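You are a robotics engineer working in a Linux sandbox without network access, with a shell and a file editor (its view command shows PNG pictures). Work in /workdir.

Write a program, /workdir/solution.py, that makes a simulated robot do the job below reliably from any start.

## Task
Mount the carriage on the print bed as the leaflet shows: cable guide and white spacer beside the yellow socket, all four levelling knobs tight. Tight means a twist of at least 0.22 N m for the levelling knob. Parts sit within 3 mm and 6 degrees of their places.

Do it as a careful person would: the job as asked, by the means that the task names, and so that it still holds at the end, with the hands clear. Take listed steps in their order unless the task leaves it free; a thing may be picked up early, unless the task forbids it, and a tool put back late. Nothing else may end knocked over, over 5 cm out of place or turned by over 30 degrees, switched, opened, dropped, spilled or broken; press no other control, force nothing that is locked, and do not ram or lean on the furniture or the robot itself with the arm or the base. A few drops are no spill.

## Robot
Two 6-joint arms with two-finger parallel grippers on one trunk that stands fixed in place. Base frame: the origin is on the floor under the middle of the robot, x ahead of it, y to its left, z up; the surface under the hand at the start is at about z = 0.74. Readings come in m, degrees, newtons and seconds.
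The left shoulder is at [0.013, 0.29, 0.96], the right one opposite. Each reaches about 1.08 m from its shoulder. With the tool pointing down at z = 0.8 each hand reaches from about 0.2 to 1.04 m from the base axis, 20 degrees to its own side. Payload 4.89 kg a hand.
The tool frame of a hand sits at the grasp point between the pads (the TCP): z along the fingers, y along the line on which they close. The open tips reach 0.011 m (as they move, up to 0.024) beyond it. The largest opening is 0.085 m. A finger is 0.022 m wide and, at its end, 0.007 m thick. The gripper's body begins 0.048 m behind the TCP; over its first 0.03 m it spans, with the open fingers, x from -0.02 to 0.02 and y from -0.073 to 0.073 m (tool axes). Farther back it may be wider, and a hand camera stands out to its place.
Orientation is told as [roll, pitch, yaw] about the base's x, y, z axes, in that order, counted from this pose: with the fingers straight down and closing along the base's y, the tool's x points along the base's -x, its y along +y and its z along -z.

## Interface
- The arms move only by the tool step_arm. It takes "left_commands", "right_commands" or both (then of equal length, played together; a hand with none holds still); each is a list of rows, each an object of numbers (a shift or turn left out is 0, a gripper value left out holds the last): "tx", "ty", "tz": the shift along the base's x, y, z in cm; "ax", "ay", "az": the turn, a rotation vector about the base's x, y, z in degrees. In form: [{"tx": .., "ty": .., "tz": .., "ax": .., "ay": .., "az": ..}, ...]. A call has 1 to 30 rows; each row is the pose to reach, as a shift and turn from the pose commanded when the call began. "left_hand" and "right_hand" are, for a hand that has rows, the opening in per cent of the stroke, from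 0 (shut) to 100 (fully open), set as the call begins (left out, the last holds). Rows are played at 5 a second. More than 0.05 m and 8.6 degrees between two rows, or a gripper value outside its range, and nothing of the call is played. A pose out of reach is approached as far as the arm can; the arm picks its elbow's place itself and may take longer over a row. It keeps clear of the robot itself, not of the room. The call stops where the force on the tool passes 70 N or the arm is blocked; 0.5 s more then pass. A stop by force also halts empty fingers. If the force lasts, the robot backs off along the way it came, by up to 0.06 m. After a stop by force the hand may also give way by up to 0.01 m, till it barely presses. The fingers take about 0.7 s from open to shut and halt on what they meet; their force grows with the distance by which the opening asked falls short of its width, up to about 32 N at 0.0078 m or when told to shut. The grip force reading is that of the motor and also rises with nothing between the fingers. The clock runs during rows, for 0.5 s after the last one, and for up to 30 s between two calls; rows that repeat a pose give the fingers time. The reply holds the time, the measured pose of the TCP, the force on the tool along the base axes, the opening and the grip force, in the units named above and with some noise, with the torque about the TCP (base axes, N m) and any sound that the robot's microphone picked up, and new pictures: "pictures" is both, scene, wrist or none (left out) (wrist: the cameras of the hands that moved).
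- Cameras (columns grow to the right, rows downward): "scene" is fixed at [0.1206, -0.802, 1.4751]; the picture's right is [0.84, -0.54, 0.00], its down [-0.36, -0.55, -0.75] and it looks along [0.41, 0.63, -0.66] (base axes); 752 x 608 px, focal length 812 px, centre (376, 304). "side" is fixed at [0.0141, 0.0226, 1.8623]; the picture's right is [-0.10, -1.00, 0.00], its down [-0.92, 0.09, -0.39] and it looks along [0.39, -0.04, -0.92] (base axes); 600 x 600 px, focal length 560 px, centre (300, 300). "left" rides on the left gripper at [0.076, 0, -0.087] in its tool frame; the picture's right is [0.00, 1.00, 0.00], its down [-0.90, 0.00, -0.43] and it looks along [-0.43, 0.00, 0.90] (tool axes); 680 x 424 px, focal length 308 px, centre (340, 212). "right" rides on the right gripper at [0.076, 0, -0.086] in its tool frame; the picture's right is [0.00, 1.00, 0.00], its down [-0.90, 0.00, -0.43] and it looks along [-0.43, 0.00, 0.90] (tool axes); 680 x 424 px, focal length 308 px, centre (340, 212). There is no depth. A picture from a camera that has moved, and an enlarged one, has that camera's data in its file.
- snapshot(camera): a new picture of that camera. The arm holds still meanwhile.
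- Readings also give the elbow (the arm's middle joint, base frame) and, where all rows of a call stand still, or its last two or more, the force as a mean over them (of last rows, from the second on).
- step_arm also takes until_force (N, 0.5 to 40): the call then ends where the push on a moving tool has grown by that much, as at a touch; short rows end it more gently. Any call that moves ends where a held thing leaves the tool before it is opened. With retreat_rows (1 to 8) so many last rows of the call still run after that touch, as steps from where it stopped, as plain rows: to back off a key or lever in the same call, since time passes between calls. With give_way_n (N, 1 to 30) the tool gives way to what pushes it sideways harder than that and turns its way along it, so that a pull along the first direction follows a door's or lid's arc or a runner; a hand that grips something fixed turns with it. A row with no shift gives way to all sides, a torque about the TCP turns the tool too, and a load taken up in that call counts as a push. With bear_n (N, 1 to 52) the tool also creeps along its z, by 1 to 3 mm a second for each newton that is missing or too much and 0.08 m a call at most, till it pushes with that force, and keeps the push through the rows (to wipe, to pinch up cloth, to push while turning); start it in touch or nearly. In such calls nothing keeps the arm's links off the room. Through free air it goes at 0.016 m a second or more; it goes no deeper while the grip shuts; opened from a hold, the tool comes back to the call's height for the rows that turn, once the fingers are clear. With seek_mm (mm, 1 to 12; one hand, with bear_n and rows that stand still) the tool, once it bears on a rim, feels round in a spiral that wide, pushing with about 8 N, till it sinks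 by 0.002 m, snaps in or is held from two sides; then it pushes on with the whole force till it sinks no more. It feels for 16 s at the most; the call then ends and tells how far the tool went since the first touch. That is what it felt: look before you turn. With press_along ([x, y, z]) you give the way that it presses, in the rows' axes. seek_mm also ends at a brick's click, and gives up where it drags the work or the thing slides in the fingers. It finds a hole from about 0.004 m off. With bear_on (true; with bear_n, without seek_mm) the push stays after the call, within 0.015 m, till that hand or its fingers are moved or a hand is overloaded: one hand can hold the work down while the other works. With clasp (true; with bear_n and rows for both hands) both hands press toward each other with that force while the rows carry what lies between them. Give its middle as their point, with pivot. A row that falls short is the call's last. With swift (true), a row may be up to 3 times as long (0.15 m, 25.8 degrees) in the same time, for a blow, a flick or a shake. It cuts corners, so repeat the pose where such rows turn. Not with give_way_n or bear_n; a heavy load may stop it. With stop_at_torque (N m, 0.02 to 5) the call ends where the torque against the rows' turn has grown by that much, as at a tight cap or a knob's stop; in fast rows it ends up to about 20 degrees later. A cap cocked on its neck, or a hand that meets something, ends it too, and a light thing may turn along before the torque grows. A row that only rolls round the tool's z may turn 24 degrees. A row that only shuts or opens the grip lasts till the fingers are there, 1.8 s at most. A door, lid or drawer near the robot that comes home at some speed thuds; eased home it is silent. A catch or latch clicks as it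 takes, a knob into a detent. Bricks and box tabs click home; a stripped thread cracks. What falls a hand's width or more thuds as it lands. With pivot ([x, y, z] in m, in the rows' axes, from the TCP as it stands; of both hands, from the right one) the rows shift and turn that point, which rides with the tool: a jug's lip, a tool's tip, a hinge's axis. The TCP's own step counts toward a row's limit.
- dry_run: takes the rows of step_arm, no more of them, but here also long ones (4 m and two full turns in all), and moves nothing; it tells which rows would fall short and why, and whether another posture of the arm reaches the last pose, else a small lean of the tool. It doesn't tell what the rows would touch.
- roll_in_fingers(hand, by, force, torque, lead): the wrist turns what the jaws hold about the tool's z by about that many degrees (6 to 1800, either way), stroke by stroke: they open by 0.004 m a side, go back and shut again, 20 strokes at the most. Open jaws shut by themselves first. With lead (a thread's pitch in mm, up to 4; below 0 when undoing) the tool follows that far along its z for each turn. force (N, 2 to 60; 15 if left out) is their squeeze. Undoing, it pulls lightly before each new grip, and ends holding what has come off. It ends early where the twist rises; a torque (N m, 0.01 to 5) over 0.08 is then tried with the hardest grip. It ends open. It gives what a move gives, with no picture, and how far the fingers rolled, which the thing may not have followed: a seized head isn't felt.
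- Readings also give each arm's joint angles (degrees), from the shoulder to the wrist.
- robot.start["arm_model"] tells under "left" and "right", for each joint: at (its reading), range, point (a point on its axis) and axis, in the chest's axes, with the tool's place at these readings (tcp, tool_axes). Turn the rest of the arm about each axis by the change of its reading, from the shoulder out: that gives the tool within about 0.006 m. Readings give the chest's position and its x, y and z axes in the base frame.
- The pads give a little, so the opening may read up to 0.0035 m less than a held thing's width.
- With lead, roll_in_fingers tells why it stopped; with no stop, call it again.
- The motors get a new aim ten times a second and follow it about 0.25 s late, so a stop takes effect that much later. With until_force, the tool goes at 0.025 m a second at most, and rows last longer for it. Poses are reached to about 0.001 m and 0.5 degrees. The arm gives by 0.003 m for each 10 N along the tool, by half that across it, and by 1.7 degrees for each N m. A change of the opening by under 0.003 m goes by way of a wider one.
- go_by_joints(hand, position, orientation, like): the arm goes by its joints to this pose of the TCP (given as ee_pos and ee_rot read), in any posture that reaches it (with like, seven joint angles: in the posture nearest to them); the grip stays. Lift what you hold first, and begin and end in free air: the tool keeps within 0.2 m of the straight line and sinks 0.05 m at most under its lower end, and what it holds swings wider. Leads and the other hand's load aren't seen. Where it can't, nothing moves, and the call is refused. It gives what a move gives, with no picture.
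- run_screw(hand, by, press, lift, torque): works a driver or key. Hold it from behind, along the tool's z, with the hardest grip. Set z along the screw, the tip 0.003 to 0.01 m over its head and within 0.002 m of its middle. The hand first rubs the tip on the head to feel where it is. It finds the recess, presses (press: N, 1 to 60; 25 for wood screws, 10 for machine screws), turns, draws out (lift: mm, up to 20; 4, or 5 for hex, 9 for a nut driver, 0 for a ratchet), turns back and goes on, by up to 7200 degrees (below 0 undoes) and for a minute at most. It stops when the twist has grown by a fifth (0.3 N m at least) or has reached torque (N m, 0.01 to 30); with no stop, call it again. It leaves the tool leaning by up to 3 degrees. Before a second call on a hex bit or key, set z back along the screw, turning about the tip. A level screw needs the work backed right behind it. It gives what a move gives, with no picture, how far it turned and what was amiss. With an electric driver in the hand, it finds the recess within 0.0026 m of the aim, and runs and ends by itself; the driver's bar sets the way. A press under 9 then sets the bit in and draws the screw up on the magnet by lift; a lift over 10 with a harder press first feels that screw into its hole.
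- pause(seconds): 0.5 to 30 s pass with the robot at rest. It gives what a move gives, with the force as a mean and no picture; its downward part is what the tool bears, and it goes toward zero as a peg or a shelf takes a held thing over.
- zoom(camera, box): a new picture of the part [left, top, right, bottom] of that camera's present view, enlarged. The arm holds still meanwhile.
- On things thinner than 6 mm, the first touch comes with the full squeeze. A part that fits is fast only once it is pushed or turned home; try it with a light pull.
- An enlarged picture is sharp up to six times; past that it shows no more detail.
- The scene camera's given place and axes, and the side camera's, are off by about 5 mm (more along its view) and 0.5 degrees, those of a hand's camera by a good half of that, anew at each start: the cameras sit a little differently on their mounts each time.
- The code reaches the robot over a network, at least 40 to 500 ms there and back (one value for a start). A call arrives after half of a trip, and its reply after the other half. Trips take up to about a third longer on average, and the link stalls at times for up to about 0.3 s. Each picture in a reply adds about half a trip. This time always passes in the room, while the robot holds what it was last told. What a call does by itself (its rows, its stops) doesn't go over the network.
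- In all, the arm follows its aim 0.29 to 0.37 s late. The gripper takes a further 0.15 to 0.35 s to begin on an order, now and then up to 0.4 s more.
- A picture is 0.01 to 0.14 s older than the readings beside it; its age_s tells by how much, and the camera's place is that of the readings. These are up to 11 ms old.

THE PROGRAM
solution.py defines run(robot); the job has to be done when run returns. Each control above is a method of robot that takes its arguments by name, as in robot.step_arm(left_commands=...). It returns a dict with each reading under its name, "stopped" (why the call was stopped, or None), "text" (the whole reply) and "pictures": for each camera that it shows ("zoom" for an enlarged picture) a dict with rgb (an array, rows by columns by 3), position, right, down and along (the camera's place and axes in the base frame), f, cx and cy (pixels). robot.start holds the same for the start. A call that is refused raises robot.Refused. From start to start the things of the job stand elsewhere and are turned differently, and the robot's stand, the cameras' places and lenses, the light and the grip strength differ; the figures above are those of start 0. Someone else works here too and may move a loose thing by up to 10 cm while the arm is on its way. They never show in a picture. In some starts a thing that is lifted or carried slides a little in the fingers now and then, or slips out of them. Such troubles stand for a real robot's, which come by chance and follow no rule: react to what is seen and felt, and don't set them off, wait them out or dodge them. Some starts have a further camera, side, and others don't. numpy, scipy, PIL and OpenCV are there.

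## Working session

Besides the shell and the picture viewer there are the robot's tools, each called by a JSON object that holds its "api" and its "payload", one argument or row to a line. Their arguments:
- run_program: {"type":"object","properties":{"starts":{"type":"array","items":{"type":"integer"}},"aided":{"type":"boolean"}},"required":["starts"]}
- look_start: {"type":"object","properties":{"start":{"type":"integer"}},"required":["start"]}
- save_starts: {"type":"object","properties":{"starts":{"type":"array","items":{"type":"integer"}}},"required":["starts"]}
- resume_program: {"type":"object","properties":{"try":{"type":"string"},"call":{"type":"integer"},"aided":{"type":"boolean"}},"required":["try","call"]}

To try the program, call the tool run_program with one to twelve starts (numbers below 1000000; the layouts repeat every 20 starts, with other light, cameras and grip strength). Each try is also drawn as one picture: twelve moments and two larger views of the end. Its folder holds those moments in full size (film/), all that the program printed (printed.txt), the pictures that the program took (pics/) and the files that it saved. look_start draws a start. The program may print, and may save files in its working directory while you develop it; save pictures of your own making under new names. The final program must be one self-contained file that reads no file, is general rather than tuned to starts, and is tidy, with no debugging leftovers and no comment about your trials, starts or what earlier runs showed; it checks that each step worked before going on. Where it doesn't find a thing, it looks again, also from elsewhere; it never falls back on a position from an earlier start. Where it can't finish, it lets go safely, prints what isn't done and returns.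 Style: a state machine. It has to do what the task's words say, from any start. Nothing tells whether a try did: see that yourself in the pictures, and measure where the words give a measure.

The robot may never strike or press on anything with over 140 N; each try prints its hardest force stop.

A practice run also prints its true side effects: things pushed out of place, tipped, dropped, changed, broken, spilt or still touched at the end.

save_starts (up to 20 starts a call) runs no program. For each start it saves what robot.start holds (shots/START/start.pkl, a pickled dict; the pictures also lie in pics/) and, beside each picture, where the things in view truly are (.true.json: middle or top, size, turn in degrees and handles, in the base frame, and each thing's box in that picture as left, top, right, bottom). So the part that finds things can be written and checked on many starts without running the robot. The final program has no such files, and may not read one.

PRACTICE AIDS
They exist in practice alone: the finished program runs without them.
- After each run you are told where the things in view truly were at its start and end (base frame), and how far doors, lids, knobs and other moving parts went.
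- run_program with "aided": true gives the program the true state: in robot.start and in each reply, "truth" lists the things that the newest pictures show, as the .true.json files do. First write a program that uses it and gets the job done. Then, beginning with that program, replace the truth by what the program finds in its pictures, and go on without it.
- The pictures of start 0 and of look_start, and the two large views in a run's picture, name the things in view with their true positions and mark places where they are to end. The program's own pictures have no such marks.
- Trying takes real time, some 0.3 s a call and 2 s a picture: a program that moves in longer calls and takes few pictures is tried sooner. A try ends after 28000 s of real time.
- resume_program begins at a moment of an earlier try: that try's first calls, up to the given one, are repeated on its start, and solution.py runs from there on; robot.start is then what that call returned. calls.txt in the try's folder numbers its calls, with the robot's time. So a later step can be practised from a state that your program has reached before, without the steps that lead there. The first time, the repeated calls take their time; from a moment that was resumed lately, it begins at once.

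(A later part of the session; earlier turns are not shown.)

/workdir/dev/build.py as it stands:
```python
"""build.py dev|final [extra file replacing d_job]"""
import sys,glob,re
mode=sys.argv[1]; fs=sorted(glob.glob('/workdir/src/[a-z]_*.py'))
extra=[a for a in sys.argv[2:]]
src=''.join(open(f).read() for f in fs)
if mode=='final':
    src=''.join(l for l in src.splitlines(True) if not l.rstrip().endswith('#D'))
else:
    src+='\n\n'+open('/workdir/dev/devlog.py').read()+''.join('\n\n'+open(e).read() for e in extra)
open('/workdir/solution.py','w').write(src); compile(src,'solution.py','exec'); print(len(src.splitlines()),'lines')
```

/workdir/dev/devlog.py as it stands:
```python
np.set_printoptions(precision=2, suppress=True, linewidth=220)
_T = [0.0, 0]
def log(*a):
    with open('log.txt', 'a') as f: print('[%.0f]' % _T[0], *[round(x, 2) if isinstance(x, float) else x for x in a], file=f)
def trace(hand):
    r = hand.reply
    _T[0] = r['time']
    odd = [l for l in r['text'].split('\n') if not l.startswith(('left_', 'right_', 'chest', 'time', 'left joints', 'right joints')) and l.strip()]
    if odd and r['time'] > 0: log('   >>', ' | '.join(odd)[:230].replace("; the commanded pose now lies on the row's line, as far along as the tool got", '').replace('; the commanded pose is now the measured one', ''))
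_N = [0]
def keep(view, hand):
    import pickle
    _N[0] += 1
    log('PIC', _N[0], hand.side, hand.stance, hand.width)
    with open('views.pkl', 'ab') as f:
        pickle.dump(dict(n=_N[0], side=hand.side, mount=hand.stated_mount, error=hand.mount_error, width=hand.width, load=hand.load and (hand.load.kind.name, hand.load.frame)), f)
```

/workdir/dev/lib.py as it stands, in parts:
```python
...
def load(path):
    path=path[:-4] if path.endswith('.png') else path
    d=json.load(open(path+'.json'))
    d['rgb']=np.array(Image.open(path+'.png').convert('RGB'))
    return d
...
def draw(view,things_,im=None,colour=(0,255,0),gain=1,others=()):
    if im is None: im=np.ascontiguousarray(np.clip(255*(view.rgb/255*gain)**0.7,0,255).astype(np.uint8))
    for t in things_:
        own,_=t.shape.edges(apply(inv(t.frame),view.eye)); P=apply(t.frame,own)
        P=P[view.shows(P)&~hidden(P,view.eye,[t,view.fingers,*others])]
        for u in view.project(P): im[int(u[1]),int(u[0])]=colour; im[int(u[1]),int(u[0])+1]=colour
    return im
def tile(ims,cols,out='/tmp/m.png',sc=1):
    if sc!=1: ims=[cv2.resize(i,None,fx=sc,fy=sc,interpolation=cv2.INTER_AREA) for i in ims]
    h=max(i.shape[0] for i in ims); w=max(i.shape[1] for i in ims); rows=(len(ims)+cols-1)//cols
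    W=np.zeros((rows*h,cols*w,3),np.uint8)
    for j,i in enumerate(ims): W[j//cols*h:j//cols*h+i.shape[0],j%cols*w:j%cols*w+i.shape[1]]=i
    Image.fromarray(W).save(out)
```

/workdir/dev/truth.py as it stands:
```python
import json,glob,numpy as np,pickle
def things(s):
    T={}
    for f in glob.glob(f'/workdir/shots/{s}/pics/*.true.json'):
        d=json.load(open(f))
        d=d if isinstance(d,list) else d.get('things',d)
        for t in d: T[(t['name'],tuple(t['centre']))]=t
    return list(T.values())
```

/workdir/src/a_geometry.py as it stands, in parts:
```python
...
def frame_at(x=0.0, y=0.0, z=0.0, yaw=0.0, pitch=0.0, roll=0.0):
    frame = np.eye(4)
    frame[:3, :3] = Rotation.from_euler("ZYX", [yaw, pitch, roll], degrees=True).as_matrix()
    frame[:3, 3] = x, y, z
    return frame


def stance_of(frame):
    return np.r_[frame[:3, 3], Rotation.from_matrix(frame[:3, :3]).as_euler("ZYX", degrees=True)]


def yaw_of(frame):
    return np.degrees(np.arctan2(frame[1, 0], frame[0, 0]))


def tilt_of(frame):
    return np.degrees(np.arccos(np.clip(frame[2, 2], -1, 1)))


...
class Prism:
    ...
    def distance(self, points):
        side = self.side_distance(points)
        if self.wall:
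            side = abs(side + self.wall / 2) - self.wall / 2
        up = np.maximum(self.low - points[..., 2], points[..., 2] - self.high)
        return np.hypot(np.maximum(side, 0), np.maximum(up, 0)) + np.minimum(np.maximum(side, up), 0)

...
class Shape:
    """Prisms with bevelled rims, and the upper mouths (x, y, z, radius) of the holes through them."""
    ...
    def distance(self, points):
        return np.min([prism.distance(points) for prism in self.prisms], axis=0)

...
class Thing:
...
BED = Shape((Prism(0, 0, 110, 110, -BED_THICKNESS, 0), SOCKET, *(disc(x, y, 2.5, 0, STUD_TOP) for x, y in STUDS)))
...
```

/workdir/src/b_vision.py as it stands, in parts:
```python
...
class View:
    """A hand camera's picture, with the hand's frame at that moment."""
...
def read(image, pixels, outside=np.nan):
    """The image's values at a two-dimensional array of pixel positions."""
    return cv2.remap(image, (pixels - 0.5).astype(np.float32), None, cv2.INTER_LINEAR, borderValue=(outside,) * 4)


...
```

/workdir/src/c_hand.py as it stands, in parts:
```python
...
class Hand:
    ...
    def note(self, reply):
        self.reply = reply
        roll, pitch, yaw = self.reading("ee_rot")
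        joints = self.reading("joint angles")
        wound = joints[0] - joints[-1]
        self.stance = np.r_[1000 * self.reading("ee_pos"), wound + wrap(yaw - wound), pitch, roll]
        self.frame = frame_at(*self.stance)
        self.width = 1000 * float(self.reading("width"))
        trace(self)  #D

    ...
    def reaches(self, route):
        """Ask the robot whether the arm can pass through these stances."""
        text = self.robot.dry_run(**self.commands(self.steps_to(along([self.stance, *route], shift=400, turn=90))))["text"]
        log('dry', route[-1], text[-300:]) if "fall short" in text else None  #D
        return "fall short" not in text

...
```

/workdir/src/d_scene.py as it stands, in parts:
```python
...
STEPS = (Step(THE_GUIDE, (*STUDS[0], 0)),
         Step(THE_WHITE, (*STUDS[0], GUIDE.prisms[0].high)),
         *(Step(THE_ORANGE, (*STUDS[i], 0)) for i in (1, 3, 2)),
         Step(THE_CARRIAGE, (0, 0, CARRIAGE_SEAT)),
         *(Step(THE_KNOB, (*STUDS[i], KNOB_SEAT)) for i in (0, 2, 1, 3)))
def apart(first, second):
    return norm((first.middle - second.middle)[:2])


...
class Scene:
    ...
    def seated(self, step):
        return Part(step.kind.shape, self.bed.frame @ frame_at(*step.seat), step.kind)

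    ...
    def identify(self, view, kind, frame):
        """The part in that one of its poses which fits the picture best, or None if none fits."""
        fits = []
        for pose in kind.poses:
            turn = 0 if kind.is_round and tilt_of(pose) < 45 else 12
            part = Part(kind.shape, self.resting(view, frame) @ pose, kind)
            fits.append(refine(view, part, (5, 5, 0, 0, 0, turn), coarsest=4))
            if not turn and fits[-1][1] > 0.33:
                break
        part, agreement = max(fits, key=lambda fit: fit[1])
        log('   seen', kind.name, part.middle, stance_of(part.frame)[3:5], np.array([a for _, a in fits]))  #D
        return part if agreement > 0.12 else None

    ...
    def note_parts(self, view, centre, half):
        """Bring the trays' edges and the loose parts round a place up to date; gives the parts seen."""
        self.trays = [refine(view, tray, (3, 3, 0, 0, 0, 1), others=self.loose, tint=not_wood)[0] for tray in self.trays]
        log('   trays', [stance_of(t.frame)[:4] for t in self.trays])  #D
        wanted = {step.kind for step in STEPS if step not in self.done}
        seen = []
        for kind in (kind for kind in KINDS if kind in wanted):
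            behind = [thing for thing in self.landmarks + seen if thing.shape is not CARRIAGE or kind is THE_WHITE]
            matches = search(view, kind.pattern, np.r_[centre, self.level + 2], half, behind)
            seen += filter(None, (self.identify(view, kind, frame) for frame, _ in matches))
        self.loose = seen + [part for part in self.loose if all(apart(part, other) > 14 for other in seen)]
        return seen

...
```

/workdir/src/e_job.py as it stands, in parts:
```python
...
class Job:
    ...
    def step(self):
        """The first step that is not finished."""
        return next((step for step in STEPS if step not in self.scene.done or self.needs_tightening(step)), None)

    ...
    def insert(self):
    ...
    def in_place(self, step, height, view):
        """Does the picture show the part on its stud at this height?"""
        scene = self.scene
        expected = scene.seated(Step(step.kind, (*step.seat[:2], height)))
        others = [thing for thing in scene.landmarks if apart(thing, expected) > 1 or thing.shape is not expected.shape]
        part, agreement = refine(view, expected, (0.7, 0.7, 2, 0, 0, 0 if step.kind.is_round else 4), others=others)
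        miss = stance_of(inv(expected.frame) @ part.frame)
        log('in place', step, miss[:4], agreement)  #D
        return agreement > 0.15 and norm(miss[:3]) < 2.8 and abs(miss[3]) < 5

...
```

```bash
cd /workdir && cat dev/lib.py dev/survey.py dev/t8.py; cat runs/014_start0/calls.txt | sed -n 60,110p | cut -c1-150
```

```text
import sys, json, pickle, glob, time
import numpy as np
from PIL import Image
np.set_printoptions(precision=2,suppress=True,linewidth=200)
def log(*a): print(*a)
for f in sorted(glob.glob('/workdir/src/[a-z]_*.py')): exec(compile(open(f).read(),f,'exec'))
from truth import things
def load(path):
    path=path[:-4] if path.endswith('.png') else path
    d=json.load(open(path+'.json'))
    d['rgb']=np.array(Image.open(path+'.png').convert('RGB'))
    return d
def stated(s,side):
    S=pickle.load(open(f'/workdir/shots/{s}/start.pkl','rb'))
    r,p,y=S[side+'_ee_rot']
    return inv(frame_at(*1000*np.array(S[side+'_ee_pos']),y,p,r))@camera_frame(S['pictures'][side])
def draw(view,things_,im=None,colour=(0,255,0),gain=1,others=()):
    if im is None: im=np.ascontiguousarray(np.clip(255*(view.rgb/255*gain)**0.7,0,255).astype(np.uint8))
    for t in things_:
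        own,_=t.shape.edges(apply(inv(t.frame),view.eye)); P=apply(t.frame,own)
        P=P[view.shows(P)&~hidden(P,view.eye,[t,view.fingers,*others])]
        for u in view.project(P): im[int(u[1]),int(u[0])]=colour; im[int(u[1]),int(u[0])+1]=colour
    return im
def tile(ims,cols,out='/tmp/m.png',sc=1):
    if sc!=1: ims=[cv2.resize(i,None,fx=sc,fy=sc,interpolation=cv2.INTER_AREA) for i in ims]
    h=max(i.shape[0] for i in ims); w=max(i.shape[1] for i in ims); rows=(len(ims)+cols-1)//cols
    W=np.zeros((rows*h,cols*w,3),np.uint8)
    for j,i in enumerate(ims): W[j//cols*h:j//cols*h+i.shape[0],j%cols*w:j%cols*w+i.shape[1]]=i
    Image.fromarray(W).save(out)
from lib import *
import os
def views(s):
    """name -> list of View"""
    D=f'/workdir/runs/012_start{s}/' if s<10 else f'/workdir/runs/013_start{s}/'
    txt=open(D+('printed.txt' if s<10 else 'log.txt')).read()
    tags=[l.split('PIC ')[1].split()[:3] for l in txt.splitlines() if 'PIC ' in l]
    fs=[f for f in sorted(glob.glob(D+'pics/*.png')) if not os.path.basename(f).startswith('000')]
    assert len(fs)==len(tags),(s,len(fs),len(tags))
    M={k:stated(s,k) for k in('left','right')}
    return [(n,View(load(f),M[side],np.zeros(6),float(w))) for (n,side,w),f in zip(tags,fs)]
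if __name__=='__main__':
    ims=[]
    for s in map(int,sys.argv[2:]):
        ims+=[v.rgb.astype(np.uint8) for n,v in views(s) if n in sys.argv[1].split(',')]
    tile(ims,3,sc=0.85)
from t3 import *
for s in map(int,sys.argv[1:]):
    V=views(s); sc=Scene(); bed,lf,_=leaf(s,V); sc.bed,sc.leaflet=bed,lf; t=time.time()
    print('=====',s,[stance_of(f)[:4] for f in tf(s,'fittings tray')])
    VV=[v for n,v in V if n in 'CD']; c=VV[0].hand[:2,3]
    sc.note_trays(VV,c,250)
    for v in VV[:1]: sc.note_parts(v,c,330); print('--',time.time()-t)
    for n,v in V:
        if 'spacer' in n or 'guide' in n: print(n); sc.note_parts(v,v.hand[:2,3],40); 
60 89.6 s step_arm
61 90.9 s step_arm
62 92.4 s step_arm
63 92.5 s zoom
64 94.1 s dry_run
65 94.4 s dry_run
66 98.7 s step_arm
67 98.8 s snapshot
68 100.8 s dry_run
69 100.9 s dry_run
70 102.8 s step_arm
71 104.3 s step_arm
72 106.8 s step_arm
73 108.1 s step_arm
74 108.5 s dry_run
75 108.8 s dry_run
76 113.3 s step_arm
77 113.4 s snapshot
78 113.6 s zoom
79 114.5 s dry_run
80 114.6 s dry_run
81 116.4 s step_arm
82 117.7 s step_arm
83 121.2 s step_arm
84 122.5 s step_arm
85 124.0 s step_arm
86 124.1 s zoom
87 125.8 s step_arm
88 125.9 s zoom
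89 127.8 s step_arm
90 127.9 s dry_run
91 132.7 s step_arm
92 132.7 s snapshot
93 133.5 s dry_run
94 135.8 s step_arm
95 135.9 s snapshot
96 136.1 s dry_run
97 138.2 s step_arm
98 138.3 s snapshot
99 138.6 s dry_run
100 141.9 s step_arm
101 142.0 s snapshot
102 142.1 s dry_run
103 144.5 s step_arm
104 144.5 s snapshot
105 151.5 s dry_run
106 154.5 s step_arm
107 154.6 s snapshot
108 154.7 s dry_run
109 157.0 s step_arm
110 157.1 s snapshot
```

```bash
cd /workdir && cat > dev/runv.py <<'E'
from lib import *
import os
def run_views(name):
    D=f'/workdir/runs/{name}/'
    fs=[f for f in sorted(glob.glob(D+'pics/*.png')) if not os.path.basename(f).startswith('000')]
    out={}
    with open(D+'views.pkl','rb') as f:
        for p in fs:
            try: d=pickle.load(f)
            except EOFError: break
            d['file']=p; out[d['n']]=d
    return out
def get(R,n):
    d=R[n]; return View(load(d['file']),d['mount'],d['error'],d['width'])
if __name__=='__main__':
    R=run_views(sys.argv[1]); ims=[draw(get(R,int(n)),[]) for n in sys.argv[4:]]
    tile(ims,int(sys.argv[2]),sc=float(sys.argv[3]))
E
cat > /tmp/a.py <<'E'
import sys; sys.path.insert(0,'/workdir/dev')
from runv import *
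R=run_views('014_start0'); bed=Thing(BED,frame_at(416.95,76.1,746.56,-89.48)); ims=[]
for n,st in ((16,0),(20,1),(21,1)):
    v=get(R,n); sc=Scene(); sc.bed=bed; e=sc.seated(STEPS[st])
    ims.append(draw(v,[e]+[Thing(Shape(BED.prisms[2:3]),bed.frame)]))
tile(ims,3,sc=0.9); print([i.shape for i in ims])
E
python /tmp/a.py
```

```text
[(424, 680, 3), (424, 680, 3), (424, 680, 3)]
```

View /tmp/m.png

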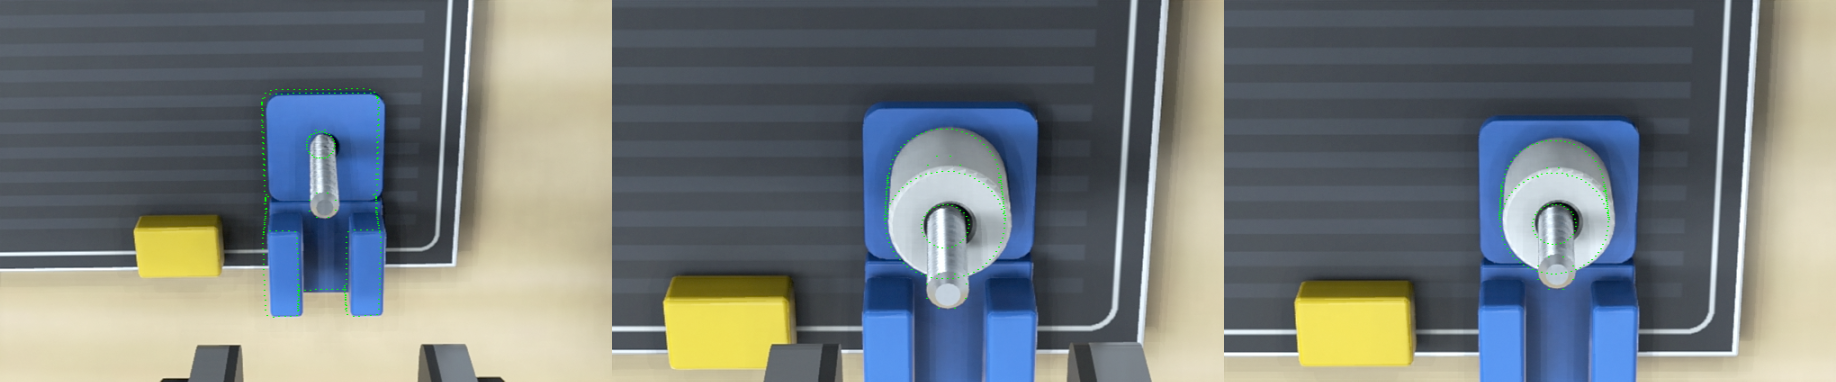

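```bash
cd /workdir && grep -v "seen \|trays" runs/014_start5/log.txt | sed -n 14,90p | cut -c1-420
```

```text
[38] PIC 9 right [696.2  78.2 840.   -0.1  -0.1   0.1] 85.2
[42] PIC 10 right [713.6 -15.7 925.5 -79.7  10.   -0.2] 85.2
[44] PIC 11 right [676.7 -71.2 837.9 -90.2  -0.2   0. ] 85.2
[44] calib [634.92  13.48 746.73 -80.43   0.     0.  ] [ 0.37 -0.84 -1.41 -0.23  0.35 -0.08] [213, 159, 181, 175, 127, 204, 103]
[44] STATE CHOOSE the cable guide at (-80, 80) mm on the bed
[44] STATE SURVEY the cable guide at (-80, 80) mm on the bed
[51] PIC 12 right [ 661.5 -314.6 1061.1    0.1   25.2    0.3] 85.2
[53] PIC 13 right [ 665.6 -316.3 1059.9    0.     0.2   -0.3] 85.2
[53] STATE CHOOSE the cable guide at (-80, 80) mm on the bed
[53] STATE APPROACH the cable guide at (-80, 80) mm on the bed
[69] PIC 14 right [ 697.8 -383.3  862.2   -1.    -0.2    0.3] 32.2
[69] STATE GRASP the cable guide at (-80, 80) mm on the bed
[69] grasp [ 697.5  -381.75  772.05   -0.11    0.      0.  ] 32.0
[76] settle 2 0.59
[80] shut 24.0 [-0.5  -0.05 -0.45  0.11 -0.1  -0.4 ] 23.7
[80] STATE CARRY the cable guide at (-80, 80) mm on the bed
[85] PIC 15 right [725.6 107.4 824.8   9.4   0.2   0.1] 24.0
[85] bed 33 [-0.07  0.07  0.   -0.05]
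[85] PIC 16 right [725.6 107.4 824.8   9.4   0.2   0.1] 24.0
[85] load [-23.49   0.   -27.87 -90.     0.     0.  ] -> [-23.16  -0.2  -27.59 -90.13   0.07  -0.09] 0.36 [-23.55  -0.19 -26.43 -90.15   0.07   0.45] 0.37
[85] STATE INSERT the cable guide at (-80, 80) mm on the bed
[92] settle 3 0.55
[96]    >> stopped in row 15 (right hand): the force on the tool changed by as much as was asked
[96] insert [723.26 109.79 774.35   9.65  -0.09  -0.07] 28.0 0 left 0.35 of 38.7 off [-0.12 -0.06  0.26] [0.1 0.9 0.7]
[97] STATE CHECK the cable guide at (-80, 80) mm on the bed
[99] PIC 17 right [723.3 109.  829.3   9.4  -0.3  -0.1] 28.2
[99] in place the cable guide at (-80, 80) mm on the bed [-0.19 -0.66  0.67 -0.16] 0.35
[99] STATE CHOOSE the white spacer at (-80, 80) mm on the bed
[99] STATE APPROACH the white spacer at (-80, 80) mm on the bed
[105] PIC 18 right [ 638.7 -353.8  862.2    0.     0.2    0. ] 23.4
[105] STATE GRASP the white spacer at (-80, 80) mm on the bed
[105] grasp [ 640.03 -353.92  771.93   -0.      0.      0.  ] 24.0
[111] settle 1 0.57
[115] shut 15.7 [ 0.97  1.12 -0.33  0.    0.2  -0.3 ] 23.9
[115] STATE CARRY the white spacer at (-80, 80) mm on the bed
[120] PIC 19 right [700.1 106.4 823.5   9.3  -0.1   0. ] 15.2
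[120] bed 42 [ 0.17 -0.03  0.    0.06]
[120] PIC 20 right [700.1 106.4 823.5   9.3  -0.1   0. ] 15.2
[120] load [ -0.97   0.   -27.88   0.     0.     0.  ] -> [ -0.43  -0.55 -27.35  -0.04  -0.28  -0.02] 0.34 [ -0.56  -0.23 -26.97  -0.04  -1.    -0.02] 0.33
[120] STATE INSERT the white spacer at (-80, 80) mm on the bed
[124] settle 1 0.43
[128] insert [701.04 106.34 777.08   9.63   0.28   0.02] 22.2 0 left 0.12 of 35.7 off [0.54 0.01 0.12] [-0.3 -0.3  3. ]
[129] STATE CHECK the white spacer at (-80, 80) mm on the bed
[130] PIC 21 right [700.6 104.9 831.1   9.3   0.6   0.1] 22.7
[130] in place the white spacer at (-80, 80) mm on the bed [ 0.35 -1.42  2.72  0.  ] 0.47
[132] PIC 22 right [699.9 105.2 871.3   9.3   0.6   0.1] 22.7
[132] in place the white spacer at (-80, 80) mm on the bed [ 0.45 -1.49  2.65  0.  ] 0.45
[132] Trouble in CHECK: the white spacer at (-80, 80) mm on the bed is not in its place
[132] STATE RECOVER the white spacer at (-80, 80) mm on the bed
[134] STATE FIND_BED the white spacer at (-80, 80) mm on the bed
[139] PIC 23 right [ 499.3 -100.5 1129.2    0.2   19.9    0.1] 85.2
[142] PIC 24 right [ 501.4  -98.8 1129.5    0.2  -12.1    0.2] 85.2
[145] PIC 25 right [ 678.   -16.8 1099.8   -0.2  -11.9   -0.1] 85.2
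[145] leaflet [794.39   3.6  739.73   0.61 -63.    -0.  ] 1.0
[148] PIC 26 right [ 664.4   15.5 1000.3   -0.2    7.7   -0.2] 85.2
[148] bed found [634.71  13.4  746.73   9.55   0.     0.  ] 54
[148] socket [0.09 0.09 0.09 1.51]
[148] STATE CHOOSE the white spacer at (-80, 80) mm on the bed
[148] STATE SURVEY the white spacer at (-80, 80) mm on the bed
[152] PIC 27 right [ 665.6 -315.5 1059.2    0.4   25.1    0.2] 85.2
[154] PIC 28 right [ 664.5 -316.6 1060.1    0.     0.3    0. ] 85.2
[163] PIC 29 right [ 666.4  -68.5 1059.2   -0.1   24.6   -0.1] 85.2
[166] PIC 30 right [ 663.9  -65.7 1059.2   -0.1    0.2    0.1] 85.2
[174] PIC 31 right [ 594.7 -385.8 1060.5   60.    20.1    0. ] 85.2
[179] PIC 32 right [ 784.2 -237.2 1058.3  -50.2   15.1    0.1] 85.2
[190] PIC 33 right [ 579.4  143.7 1058.5    0.1   24.9   -0.2] 85.2
[192] PIC 34 right [ 628.   193.4 1061.3    0.3    0.1    0.1] 85.2
[192] STATE CHOOSE the white spacer at (-80, 80) mm on the bed
[192] STATE APPROACH the white spacer at (-80, 80) mm on the bed
[212] PIC 35 left [703.  114.5 950.6  -0.2  22.    0.1] 85.3
[216] PIC 36 left [725.8 -17.7 928.5 -79.7  10.   -0.1] 85.3
[219] PIC 37 left [564.7  72.7 839.3 -90.    0.1   0.1] 85.3
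[223] PIC 38 left [575.8 -67.2 950.3  -0.2 -18.3  -0.2] 85.3
[226] PIC 39 left [693.5 -57.1 839.2  -0.2   0.    0.2] 85.3
[230] PIC 40 left [714.9  44.6 930.1  80.   10.2   0.1] 85.3
[233] PIC 41 left [ 675.4   92.5  840.  -269.7    0.     0.1] 85.3
[233] calib [634.43  13.42 746.   -80.47   0.     0.  ] [ 1.05 -1.74  1.25  0.09  0.25 -0.18] [202, 211, 173, 201, 111, 184, 107]
```

```bash
cd /workdir && grep -v "trays" runs/014_start5/log.txt | awk -F'[][]' '$2>=190' | sed -n 1,60p | cut -c1-520
```

```text
[190] PIC 33 right [ 579.4  143.7 1058.5    0.1   24.9   -0.2] 85.2
[192] PIC 34 right [ 628.   193.4 1061.3    0.3    0.1    0.1] 85.2
[192]    seen white spacer [700.38 222.69 751.73] [-86.56  90.  ] [0.21 0.26 0.25 0.17 0.23 0.23 0.19 0.21 0.13 0.24 0.27 0.26 0.23]
[192]    seen white spacer [550.98 232.88 751.73] [-8.45 90.  ] [0.27 0.28 0.23 0.23 0.24 0.18 0.25 0.19 0.34 0.26 0.28 0.21 0.35]
[192]    seen white spacer [550.31 397.21 751.73] [85.86 90.  ] [0.22 0.17 0.17 0.28 0.28 0.27 0.18 0.19 0.17 0.22 0.23 0.21 0.18]
[192]    seen carriage [630.89 313.51 754.73] [86.78  0.  ] [0.56]
[192] STATE CHOOSE the white spacer at (-80, 80) mm on the bed
[192] STATE APPROACH the white spacer at (-80, 80) mm on the bed
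[212] PIC 35 left [703.  114.5 950.6  -0.2  22.    0.1] 85.3
[216] PIC 36 left [725.8 -17.7 928.5 -79.7  10.   -0.1] 85.3
[219] PIC 37 left [564.7  72.7 839.3 -90.    0.1   0.1] 85.3
[223] PIC 38 left [575.8 -67.2 950.3  -0.2 -18.3  -0.2] 85.3
[226] PIC 39 left [693.5 -57.1 839.2  -0.2   0.    0.2] 85.3
[230] PIC 40 left [714.9  44.6 930.1  80.   10.2   0.1] 85.3
[233] PIC 41 left [ 675.4   92.5  840.  -269.7    0.     0.1] 85.3
[233] calib [634.43  13.42 746.   -80.47   0.     0.  ] [ 1.05 -1.74  1.25  0.09  0.25 -0.18] [202, 211, 173, 201, 111, 184, 107]
[233] dry [701.47 204.62 773.19  93.44 -30.     0.  ] left hand would fall short: row 3, 4 (row 3: joint 6 at its end (1 is at the shoulder); short by 0.022 m and 75.0 degrees; another posture of the arm reaches the last pose)
[233] dry [701.47 204.62 773.19  93.44 -30.     0.  ] left hand would fall short: row 4, 5 (row 4: joint 6 at its end (1 is at the shoulder); short by 0.022 m and 75.0 degrees; another posture of the arm reaches the last pose)
[233] dry [701.47 204.62 773.19  93.44 -30.     0.  ] left hand would fall short: row 3, 4, 5 (row 3: joint 6 at its end (1 is at the shoulder); short by 0.0 m and 5.0 degrees; another posture of the arm reaches the last pose)
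[233] dry [701.47 204.62 773.19  93.44 -30.     0.  ] left hand would fall short: row 3, 4, 5 (row 3: joint 6 at its end (1 is at the shoulder); short by 0.002 m and 7.0 degrees; another posture of the arm reaches the last pose)
[233] dry [701.47 204.62 773.19  93.44 -30.     0.  ] left hand would fall short: row 4, 5 (row 4: joint 6 at its end (1 is at the shoulder); short by 0.022 m and 75.0 degrees; another posture of the arm reaches the last pose)
[233] dry [701.47 204.62 773.19  93.44 -30.     0.  ] left hand would fall short: row 3, 4, 5 (row 3: joint 6 at its end (1 is at the shoulder); short by 0.001 m and 5.0 degrees; another posture of the arm reaches the last pose)
[233] dry [701.47 204.62 773.19  93.44 -30.     0.  ] left hand would fall short: row 4, 5 (row 4: joint 6 at its end (1 is at the shoulder); short by 0.022 m and 75.0 degrees; another posture of the arm reaches the last pose)
[233] dry [701.47 204.62 773.19  93.44 -30.     0.  ] left hand would fall short: row 3, 4, 5 (row 3: joint 6 at its end (1 is at the shoulder); short by 0.001 m and 7.0 degrees; another posture of the arm reaches the last pose)
[233] dry [701.35 206.49 774.16  93.44 -25.    -0.  ] left hand would fall short: row 3, 4 (row 3: joint 6 at its end (1 is at the shoulder); short by 0.022 m and 75.0 degrees; another posture of the arm reaches the last pose)
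[233] dry [701.35 206.49 774.16  93.44 -25.    -0.  ] left hand would fall short: row 4, 5 (row 4: joint 6 at its end (1 is at the shoulder); short by 0.022 m and 75.0 degrees; another posture of the arm reaches the last pose)
[233] dry [701.35 206.49 774.16  93.44 -25.    -0.  ] left hand would fall short: row 3, 4, 5 (row 3: joint 6 at its end (1 is at the shoulder); short by 0.0 m and 4.0 degrees; another posture of the arm reaches the last pose)
[233] dry [701.35 206.49 774.16  93.44 -25.    -0.  ] left hand would fall short: row 3, 4, 5 (row 3: joint 6 at its end (1 is at the shoulder); short by 0.002 m and 7.0 degrees; another posture of the arm reaches the last pose)
[233] dry [701.35 206.49 774.16  93.44 -25.    -0.  ] left hand would fall short: row 4, 5 (row 4: joint 6 at its end (1 is at the shoulder); short by 0.022 m and 75.0 degrees; another posture of the arm reaches the last pose)
[233] dry [701.35 206.49 774.16  93.44 -25.    -0.  ] left hand would fall short: row 3, 4, 5 (row 3: joint 6 at its end (1 is at the shoulder); short by 0.001 m and 5.0 degrees; another posture of the arm reaches the last pose)
[233] dry [701.35 206.49 774.16  93.44 -25.    -0.  ] left hand would fall short: row 4, 5 (row 4: joint 6 at its end (1 is at the shoulder); short by 0.022 m and 75.0 degrees; another posture of the arm reaches the last pose)
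[233] dry [701.35 206.49 774.16  93.44 -25.    -0.  ] left hand would fall short: row 3, 4, 5 (row 3: joint 6 at its end (1 is at the shoulder); short by 0.001 m and 7.0 degrees; another posture of the arm reaches the last pose)
[233] dry [701.35 206.49 773.16  93.44 -25.    -0.  ] left hand would fall short: row 3, 4 (row 3: joint 6 at its end (1 is at the shoulder); short by 0.022 m and 75.0 degrees; another posture of the arm reaches the last pose)
[233] dry [701.35 206.49 773.16  93.44 -25.    -0.  ] left hand would fall short: row 4, 5 (row 4: joint 6 at its end (1 is at the shoulder); short by 0.022 m and 75.0 degrees; another posture of the arm reaches the last pose)
[233] dry [701.35 206.49 773.16  93.44 -25.    -0.  ] left hand would fall short: row 3, 4, 5 (row 3: joint 6 at its end (1 is at the shoulder); short by 0.0 m and 4.0 degrees; another posture of the arm reaches the last pose)
[233] dry [701.35 206.49 773.16  93.44 -25.    -0.  ] left hand would fall short: row 3, 4, 5 (row 3: joint 6 at its end (1 is at the shoulder); short by 0.002 m and 7.0 degrees; another posture of the arm reaches the last pose)
[233] dry [701.35 206.49 773.16  93.44 -25.    -0.  ] left hand would fall short: row 4, 5 (row 4: joint 6 at its end (1 is at the shoulder); short by 0.022 m and 75.0 degrees; another posture of the arm reaches the last pose)
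[233] dry [701.35 206.49 773.16  93.44 -25.    -0.  ] left hand would fall short: row 3, 4, 5 (row 3: joint 6 at its end (1 is at the shoulder); short by 0.001 m and 5.0 degrees; another posture of the arm reaches the last pose)
[233] dry [701.35 206.49 773.16  93.44 -25.    -0.  ] left hand would fall short: row 4, 5 (row 4: joint 6 at its end (1 is at the shoulder); short by 0.022 m and 75.0 degrees; another posture of the arm reaches the last pose)
[233] dry [701.35 206.49 773.16  93.44 -25.    -0.  ] left hand would fall short: row 3, 4, 5 (row 3: joint 6 at its end (1 is at the shoulder); short by 0.001 m and 7.0 degrees; another posture of the arm reaches the last pose)
[233] dry [701.47 204.62 772.19  93.44 -30.     0.  ] left hand would fall short: row 3, 4 (row 3: joint 6 at its end (1 is at the shoulder); short by 0.022 m and 75.0 degrees; another posture of the arm reaches the last pose)
[233] dry [701.47 204.62 772.19  93.44 -30.     0.  ] left hand would fall short: row 4, 5 (row 4: joint 6 at its end (1 is at the shoulder); short by 0.022 m and 75.0 degrees; another posture of the arm reaches the last pose)
[233] dry [701.47 204.62 772.19  93.44 -30.     0.  ] left hand would fall short: row 3, 4, 5 (row 3: joint 6 at its end (1 is at the shoulder); short by 0.0 m and 5.0 degrees; another posture of the arm reaches the last pose)
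[233] dry [701.47 204.62 772.19  93.44 -30.     0.  ] left hand would fall short: row 3, 4, 5 (row 3: joint 6 at its end (1 is at the shoulder); short by 0.002 m and 7.0 degrees; another posture of the arm reaches the last pose)
[233] dry [701.47 204.62 772.19  93.44 -30.     0.  ] left hand would fall short: row 4, 5 (row 4: joint 6 at its end (1 is at the shoulder); short by 0.022 m and 75.0 degrees; another posture of the arm reaches the last pose)
[233] dry [701.47 204.62 772.19  93.44 -30.     0.  ] left hand would fall short: row 3, 4, 5 (row 3: joint 6 at its end (1 is at the shoulder); short by 0.001 m and 5.0 degrees; another posture of the arm reaches the last pose)
[233] dry [701.47 204.62 772.19  93.44 -30.     0.  ] left hand would fall short: row 4, 5 (row 4: joint 6 at its end (1 is at the shoulder); short by 0.022 m and 75.0 degrees; another posture of the arm reaches the last pose)
[233] dry [701.47 204.62 772.19  93.44 -30.     0.  ] left hand would fall short: row 3, 4, 5 (row 3: joint 6 at its end (1 is at the shoulder); short by 0.001 m and 7.0 degrees; another posture of the arm reaches the last pose)
[233] dry [701.17 209.49 774.16  93.44 -25.    -0.  ] left hand would fall short: row 3, 4 (row 3: joint 6 at its end (1 is at the shoulder); short by 0.023 m and 75.0 degrees; another posture of the arm reaches the last pose)
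[233] dry [701.17 209.49 774.16  93.44 -25.    -0.  ] left hand would fall short: row 4, 5 (row 4: joint 6 at its end (1 is at the shoulder); short by 0.023 m and 75.0 degrees; another posture of the arm reaches the last pose)
[233] dry [701.17 209.49 774.16  93.44 -25.    -0.  ] left hand would fall short: row 3, 4, 5 (row 3: joint 6 at its end (1 is at the shoulder); short by 0.001 m and 4.0 degrees; another posture of the arm reaches the last pose)
[233] dry [701.17 209.49 774.16  93.44 -25.    -0.  ] left hand would fall short: row 3, 4, 5 (row 3: joint 6 at its end (1 is at the shoulder); short by 0.001 m and 7.0 degrees; another posture of the arm reaches the last pose)
[233] dry [701.17 209.49 774.16  93.44 -25.    -0.  ] left hand would fall short: row 4, 5 (row 4: joint 6 at its end (1 is at the shoulder); short by 0.023 m and 75.0 degrees; another posture of the arm reaches the last pose)
[233] dry [701.17 209.49 774.16  93.44 -25.    -0.  ] left hand would fall short: row 3, 4, 5 (row 3: joint 6 at its end (1 is at the shoulder); short by 0.0 m and 5.0 degrees; another posture of the arm reaches the last pose)
[233] dry [701.17 209.49 774.16  93.44 -25.    -0.  ] left hand would fall short: row 4, 5 (row 4: joint 6 at its end (1 is at the shoulder); short by 0.023 m and 75.0 degrees; another posture of the arm reaches the last pose)
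[233] dry [701.17 209.49 774.16  93.44 -25.    -0.  ] left hand would fall short: row 3, 4, 5 (row 3: joint 6 at its end (1 is at the shoulder); short by 0.001 m and 7.0 degrees; another posture of the arm reaches the last pose)
[233] dry [701.29 207.62 773.19  93.44 -30.     0.  ] left hand would fall short: row 3, 4 (row 3: joint 6 at its end (1 is at the shoulder); short by 0.022 m and 75.0 degrees; another posture of the arm reaches the last pose)
[233] dry [701.29 207.62 773.19  93.44 -30.     0.  ] left hand would fall short: row 4, 5 (row 4: joint 6 at its end (1 is at the shoulder); short by 0.022 m and 75.0 degrees; another posture of the arm reaches the last pose)
[233] dry [701.29 207.62 773.19  93.44 -30.     0.  ] left hand would fall short: row 3, 4, 5 (row 3: joint 6 at its end (1 is at the shoulder); short by 0.0 m and 4.0 degrees; another posture of the arm reaches the last pose)
[233] dry [701.29 207.62 773.19  93.44 -30.     0.  ] left hand would fall short: row 3, 4, 5 (row 3: joint 6 at its end (1 is at the shoulder); short by 0.001 m and 7.0 degrees; another posture of the arm reaches the last pose)
```

```bash
cd /workdir && cat > /tmp/a.py <<'E'
import pickle, numpy as np
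np.set_printoptions(precision=3,suppress=True,linewidth=200)
for s in (0,5):
    S=pickle.load(open(f'shots/{s}/start.pkl','rb'))
    for side in('left','right'):
        m=S['arm_model'][side]
        if s==0:
            for k in m: print(side,k,np.array(m[k]).tolist())
        print(S[side+'_ee_pos'],S[side+'_joint angles'])
E
python /tmp/a.py; grep -h "joint" runs/01[23]_start1*/log.txt | head
```

```text
left at [19.86, 23.01, 0.0, 80.65, 103.67, 89.98, 19.88]
left range [[-170.0, 170.0], [-95.0, 112.0], [0.0, 0.0], [2.0, 164.0], [-66.0, 273.0], [-170.0, 170.0], [-175.0, 175.0]]
left point [[0.06, 0.42, 0.0], [0.0131, 0.2902, 0.0], [0.0131, 0.2902, 0.0], [0.2139, 0.357, 0.3912], [0.5722, 0.2276, 0.2986], [0.529, 0.1081, 0.2986], [0.6231, 0.0741, 0.1986]]
left axis [[0.0, 0.0, -1.0], [0.3397, 0.9405, 0.0], [0.0, 0.0, 0.0], [0.3397, 0.9405, 0.0], [-0.3397, -0.9405, 0.0], [0.9405, -0.3397, 0.0002], [-0.0001, 0.0003, 1.0]]
left slides [False, False, False, False, False, False, False]
left tcp [0.6231, 0.0741, 0.0566]
left tool_axes [[-1.0, -0.0003, -0.0001], [-0.0003, 1.0, -0.0003], [0.0001, -0.0003, -1.0]]
[0.6233, 0.0743, 1.0168] [19.9, 23.0, 0.0, 80.6, 103.7, 90.0, 19.9]
right at [-17.57, 11.7, 0.0, 89.14, 100.87, 89.97, -17.54]
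right range [[-170.0, 170.0], [-95.0, 112.0], [0.0, 0.0], [2.0, 164.0], [-66.0, 273.0], [-170.0, 170.0], [-175.0, 175.0]]
right point [[0.06, -0.42, 0.0], [0.1017, -0.2884, 0.0], [0.1017, -0.2884, 0.0], [0.1443, -0.4393, 0.4162], [0.5113, -0.5556, 0.3424], [0.5497, -0.4345, 0.3424], [0.6451, -0.4646, 0.2425]]
right axis [[0.0, 0.0, 1.0], [0.3019, 0.9534, 0.0], [0.0, 0.0, 0.0], [0.3019, 0.9534, 0.0], [-0.3019, -0.9534, 0.0], [-0.9534, 0.3019, -0.0004], [0.0006, 0.0003, -1.0]]
right slides [False, False, False, False, False, False, False]
right tcp [0.6451, -0.4646, 0.1004]
right tool_axes [[-1.0, 0.0005, -0.0006], [0.0005, 1.0, 0.0003], [0.0006, 0.0003, -1.0]]
[0.6453, -0.4643, 1.0604] [-17.6, 11.7, 0.0, 89.1, 100.9, 90.0, -17.5]
[0.6483, 0.1677, 1.0051] [11.1, 20.7, 0.0, 85.7, 106.4, 90.0, 11.2]
[0.6388, -0.4601, 1.0263] [-17.4, 11.8, 0.0, 94.1, 106.0, 90.0, -17.3]
```

```bash
cd /workdir && python - <<'E'
import re
def sub(f,a,b):
    s=open(f).read(); assert s.count(a)==1,(f,a,s.count(a)); open(f,'w').write(s.replace(a,b))
sub('src/c_hand.py',"wound = joints[0] - joints[-1]","wound = self.outward * (joints[-1] - joints[0])")
sub('src/c_hand.py',"log('dry', route[-1], text[-300:])","log('   dry', route[-1], text[text.find('(row'):][:110])")
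sub('src/d_scene.py',"stance_of(part.frame)[3:5], np.array([a for _, a in fits]))","round(yaw_of(part.frame)), round(tilt_of(part.frame)), round(fits[0][1], 2), agreement)")
sub('src/d_scene.py',"self.loose = seen + [part for part in self.loose if all(apart(part, other) > 14 for other in seen)]",
"self.loose = seen + [part for part in self.loose if all(other.distance(part.middle) > 6 for other in seen)]")
sub('src/e_job.py',"(0.7, 0.7, 2, 0, 0, 0 if step.kind.is_round else 4)","(1.5, 1.5, 0, 0, 0, 0 if step.kind.is_round else 4)")
sub('src/e_job.py',"norm(miss[:3]) < 2.8","norm(miss[:2]) < 2")
E
cat > dev/sub.py <<'E'
def sub(f,a,b):
    f='/workdir/src/'+f; s=open(f).read(); assert s.count(a)==1,(f,a,s.count(a)); open(f,'w').write(s.replace(a,b))
E
python dev/build.py dev
```

```text
1440 lines
```

{"api": "run_program", "payload": {
  "starts": [0,5]
}}

```text
start 0: the program ran to its end; ended at 691 s after 474 calls; force stops 0; side effects: none; picture: runs/015_start0/film.png
truly, at the start (base frame, m): heated print bed middle [0.417, 0.076, 0.761], turned -89.0 degrees; cable guide middle [0.487, -0.343, 0.751], turned -97.0 degrees; short spacer middle [0.436, -0.369, 0.751], turned -72.0 degrees; tall spacer middle [0.535, -0.167, 0.753], turned -80.0 degrees; tall spacer middle [0.483, -0.278, 0.753], turned -42.0 degrees; tall spacer middle [0.364, -0.367, 0.753], turned 87.0 degrees; bed carriage middle [0.439, 0.365, 0.755], turned -93.0 degrees; levelling knob middle [0.389, -0.159, 0.751], turned -21.0 degrees; levelling knob middle [0.341, -0.219, 0.751], turned -60.0 degrees; levelling knob middle [0.465, -0.188, 0.751], turned 70.0 degrees; levelling knob middle [0.429, -0.261, 0.751], turned -97.0 degrees; print bed leaflet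 middle [0.69, -0.039, 0.873], turned -94.0 degrees; print bed fittings tray middle [0.424, -0.265, 0.746], turned -97.0 degrees; print bed parts tray middle [0.439, 0.365, 0.746], turned -93.0 degrees
truly, at the end (base frame, m): heated print bed middle [0.417, 0.076, 0.761], turned -89.0 degrees; cable guide middle [0.507, 0.157, 0.754], turned -90.0 degrees; short spacer middle [0.496, 0.156, 0.757], turned -150.0 degrees; tall spacer middle [0.498, -0.004, 0.756], turned -81.0 degrees; tall spacer middle [0.336, 0.155, 0.756], turned -41.0 degrees; tall spacer middle [0.338, -0.005, 0.756], turned 89.0 degrees; bed carriage middle [0.444, 0.363, 0.755], turned -93.0 degrees; levelling knob middle [0.389, -0.159, 0.751], turned -21.0 degrees; levelling knob middle [0.341, -0.219, 0.751], turned -60.0 degrees; levelling knob middle [0.465, -0.188, 0.751], turned 70.0 degrees; levelling knob middle [0.429, -0.261, 0.751], turned -97.0 degrees; print bed parts tray middle [0.44, 0.365, 0.746], turned -93.0 degrees
Trouble in CARRY: the bed is not where it was
Trouble in CARRY: the bed is not where it was
Trouble in CARRY: the bed is not where it was
Trouble in CARRY: the bed is not where it was
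Trouble in CARRY: the bed is not where it was
Trouble in CARRY: the bed is not where it was
Trouble in CARRY: the bed is not where it was
Not done: the carriage at (0, 0) mm on the bed is not mounted; the levelling knob at (-80, 80) mm on the bed is not mounted; the levelling knob at (80, -80) mm on the bed is not mounted; the levelling knob at (80, 80) mm on the bed is not mounted; the levelling knob at (-80, -80) mm on the bed is not mounted

start 5: the program ran to its end; ended at 664 s after 458 calls; force stops 0; side effects: none; picture: runs/015_start5/film.png
truly, at the start (base frame, m): heated print bed middle [0.634, 0.014, 0.761], turned -80.0 degrees; cable guide middle [0.685, -0.382, 0.751], turned -90.0 degrees; short spacer middle [0.639, -0.353, 0.751], turned 9.0 degrees; tall spacer middle [0.688, -0.146, 0.749], turned -136.0 degrees; tall spacer middle [0.698, -0.292, 0.753], turned -90.0 degrees; tall spacer middle [0.569, -0.404, 0.753], turned 65.0 degrees; bed carriage middle [0.63, 0.313, 0.755], turned -93.0 degrees; levelling knob middle [0.544, -0.212, 0.751], turned -110.0 degrees; levelling knob middle [0.512, -0.3, 0.751], turned 180.0 degrees; levelling knob middle [0.619, -0.236, 0.751], turned -90.0 degrees; levelling knob middle [0.618, -0.306, 0.751], turned -90.0 degrees; print bed parts tray middle [0.63, 0.313, 0.746], turned -93.0 degrees; print bed fittings tray middle [0.613, -0.311, 0.746], turned -90.0 degrees; print bed leaflet middle [0.891, 0.004, 0.873], turned -89.0 degrees
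truly, at the end (base frame, m): heated print bed middle [0.634, 0.014, 0.761], turned -80.0 degrees; cable guide middle [0.712, 0.108, 0.754], turned -79.0 degrees; short spacer middle [0.7, 0.105, 0.757], turned 25.0 degrees; tall spacer middle [0.726, -0.052, 0.756], turned -142.0 degrees; tall spacer middle [0.542, 0.079, 0.756], turned -96.0 degrees; tall spacer middle [0.569, -0.078, 0.756], turned 60.0 degrees; bed carriage middle [0.624, 0.204, 0.764], turned -88.0 degrees; levelling knob middle [0.544, -0.212, 0.751], turned -110.0 degrees; levelling knob middle [0.512, -0.3, 0.751], turned 180.0 degrees; levelling knob middle [0.619, -0.236, 0.751], turned -90.0 degrees; levelling knob middle [0.618, -0.306, 0.751], turned -90.0 degrees
Trouble in CARRY: the bed is not where it was
Trouble in CARRY: the bed is not where it was
Trouble in CARRY: the bed is not where it was
Trouble in CARRY: the bed is not where it was
Trouble in CARRY: the bed is not where it was
Trouble in CARRY: the part slipped out of the fingers
Trouble in APPROACH: the carriage is not where it was
Not done: the carriage at (0, 0) mm on the bed is not mounted; the levelling knob at (-80, 80) mm on the bed is not mounted; the levelling knob at (80, -80) mm on the bed is not mounted; the levelling knob at (80, 80) mm on the bed is not mounted; the levelling knob at (-80, -80) mm on the bed is not mounted
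```

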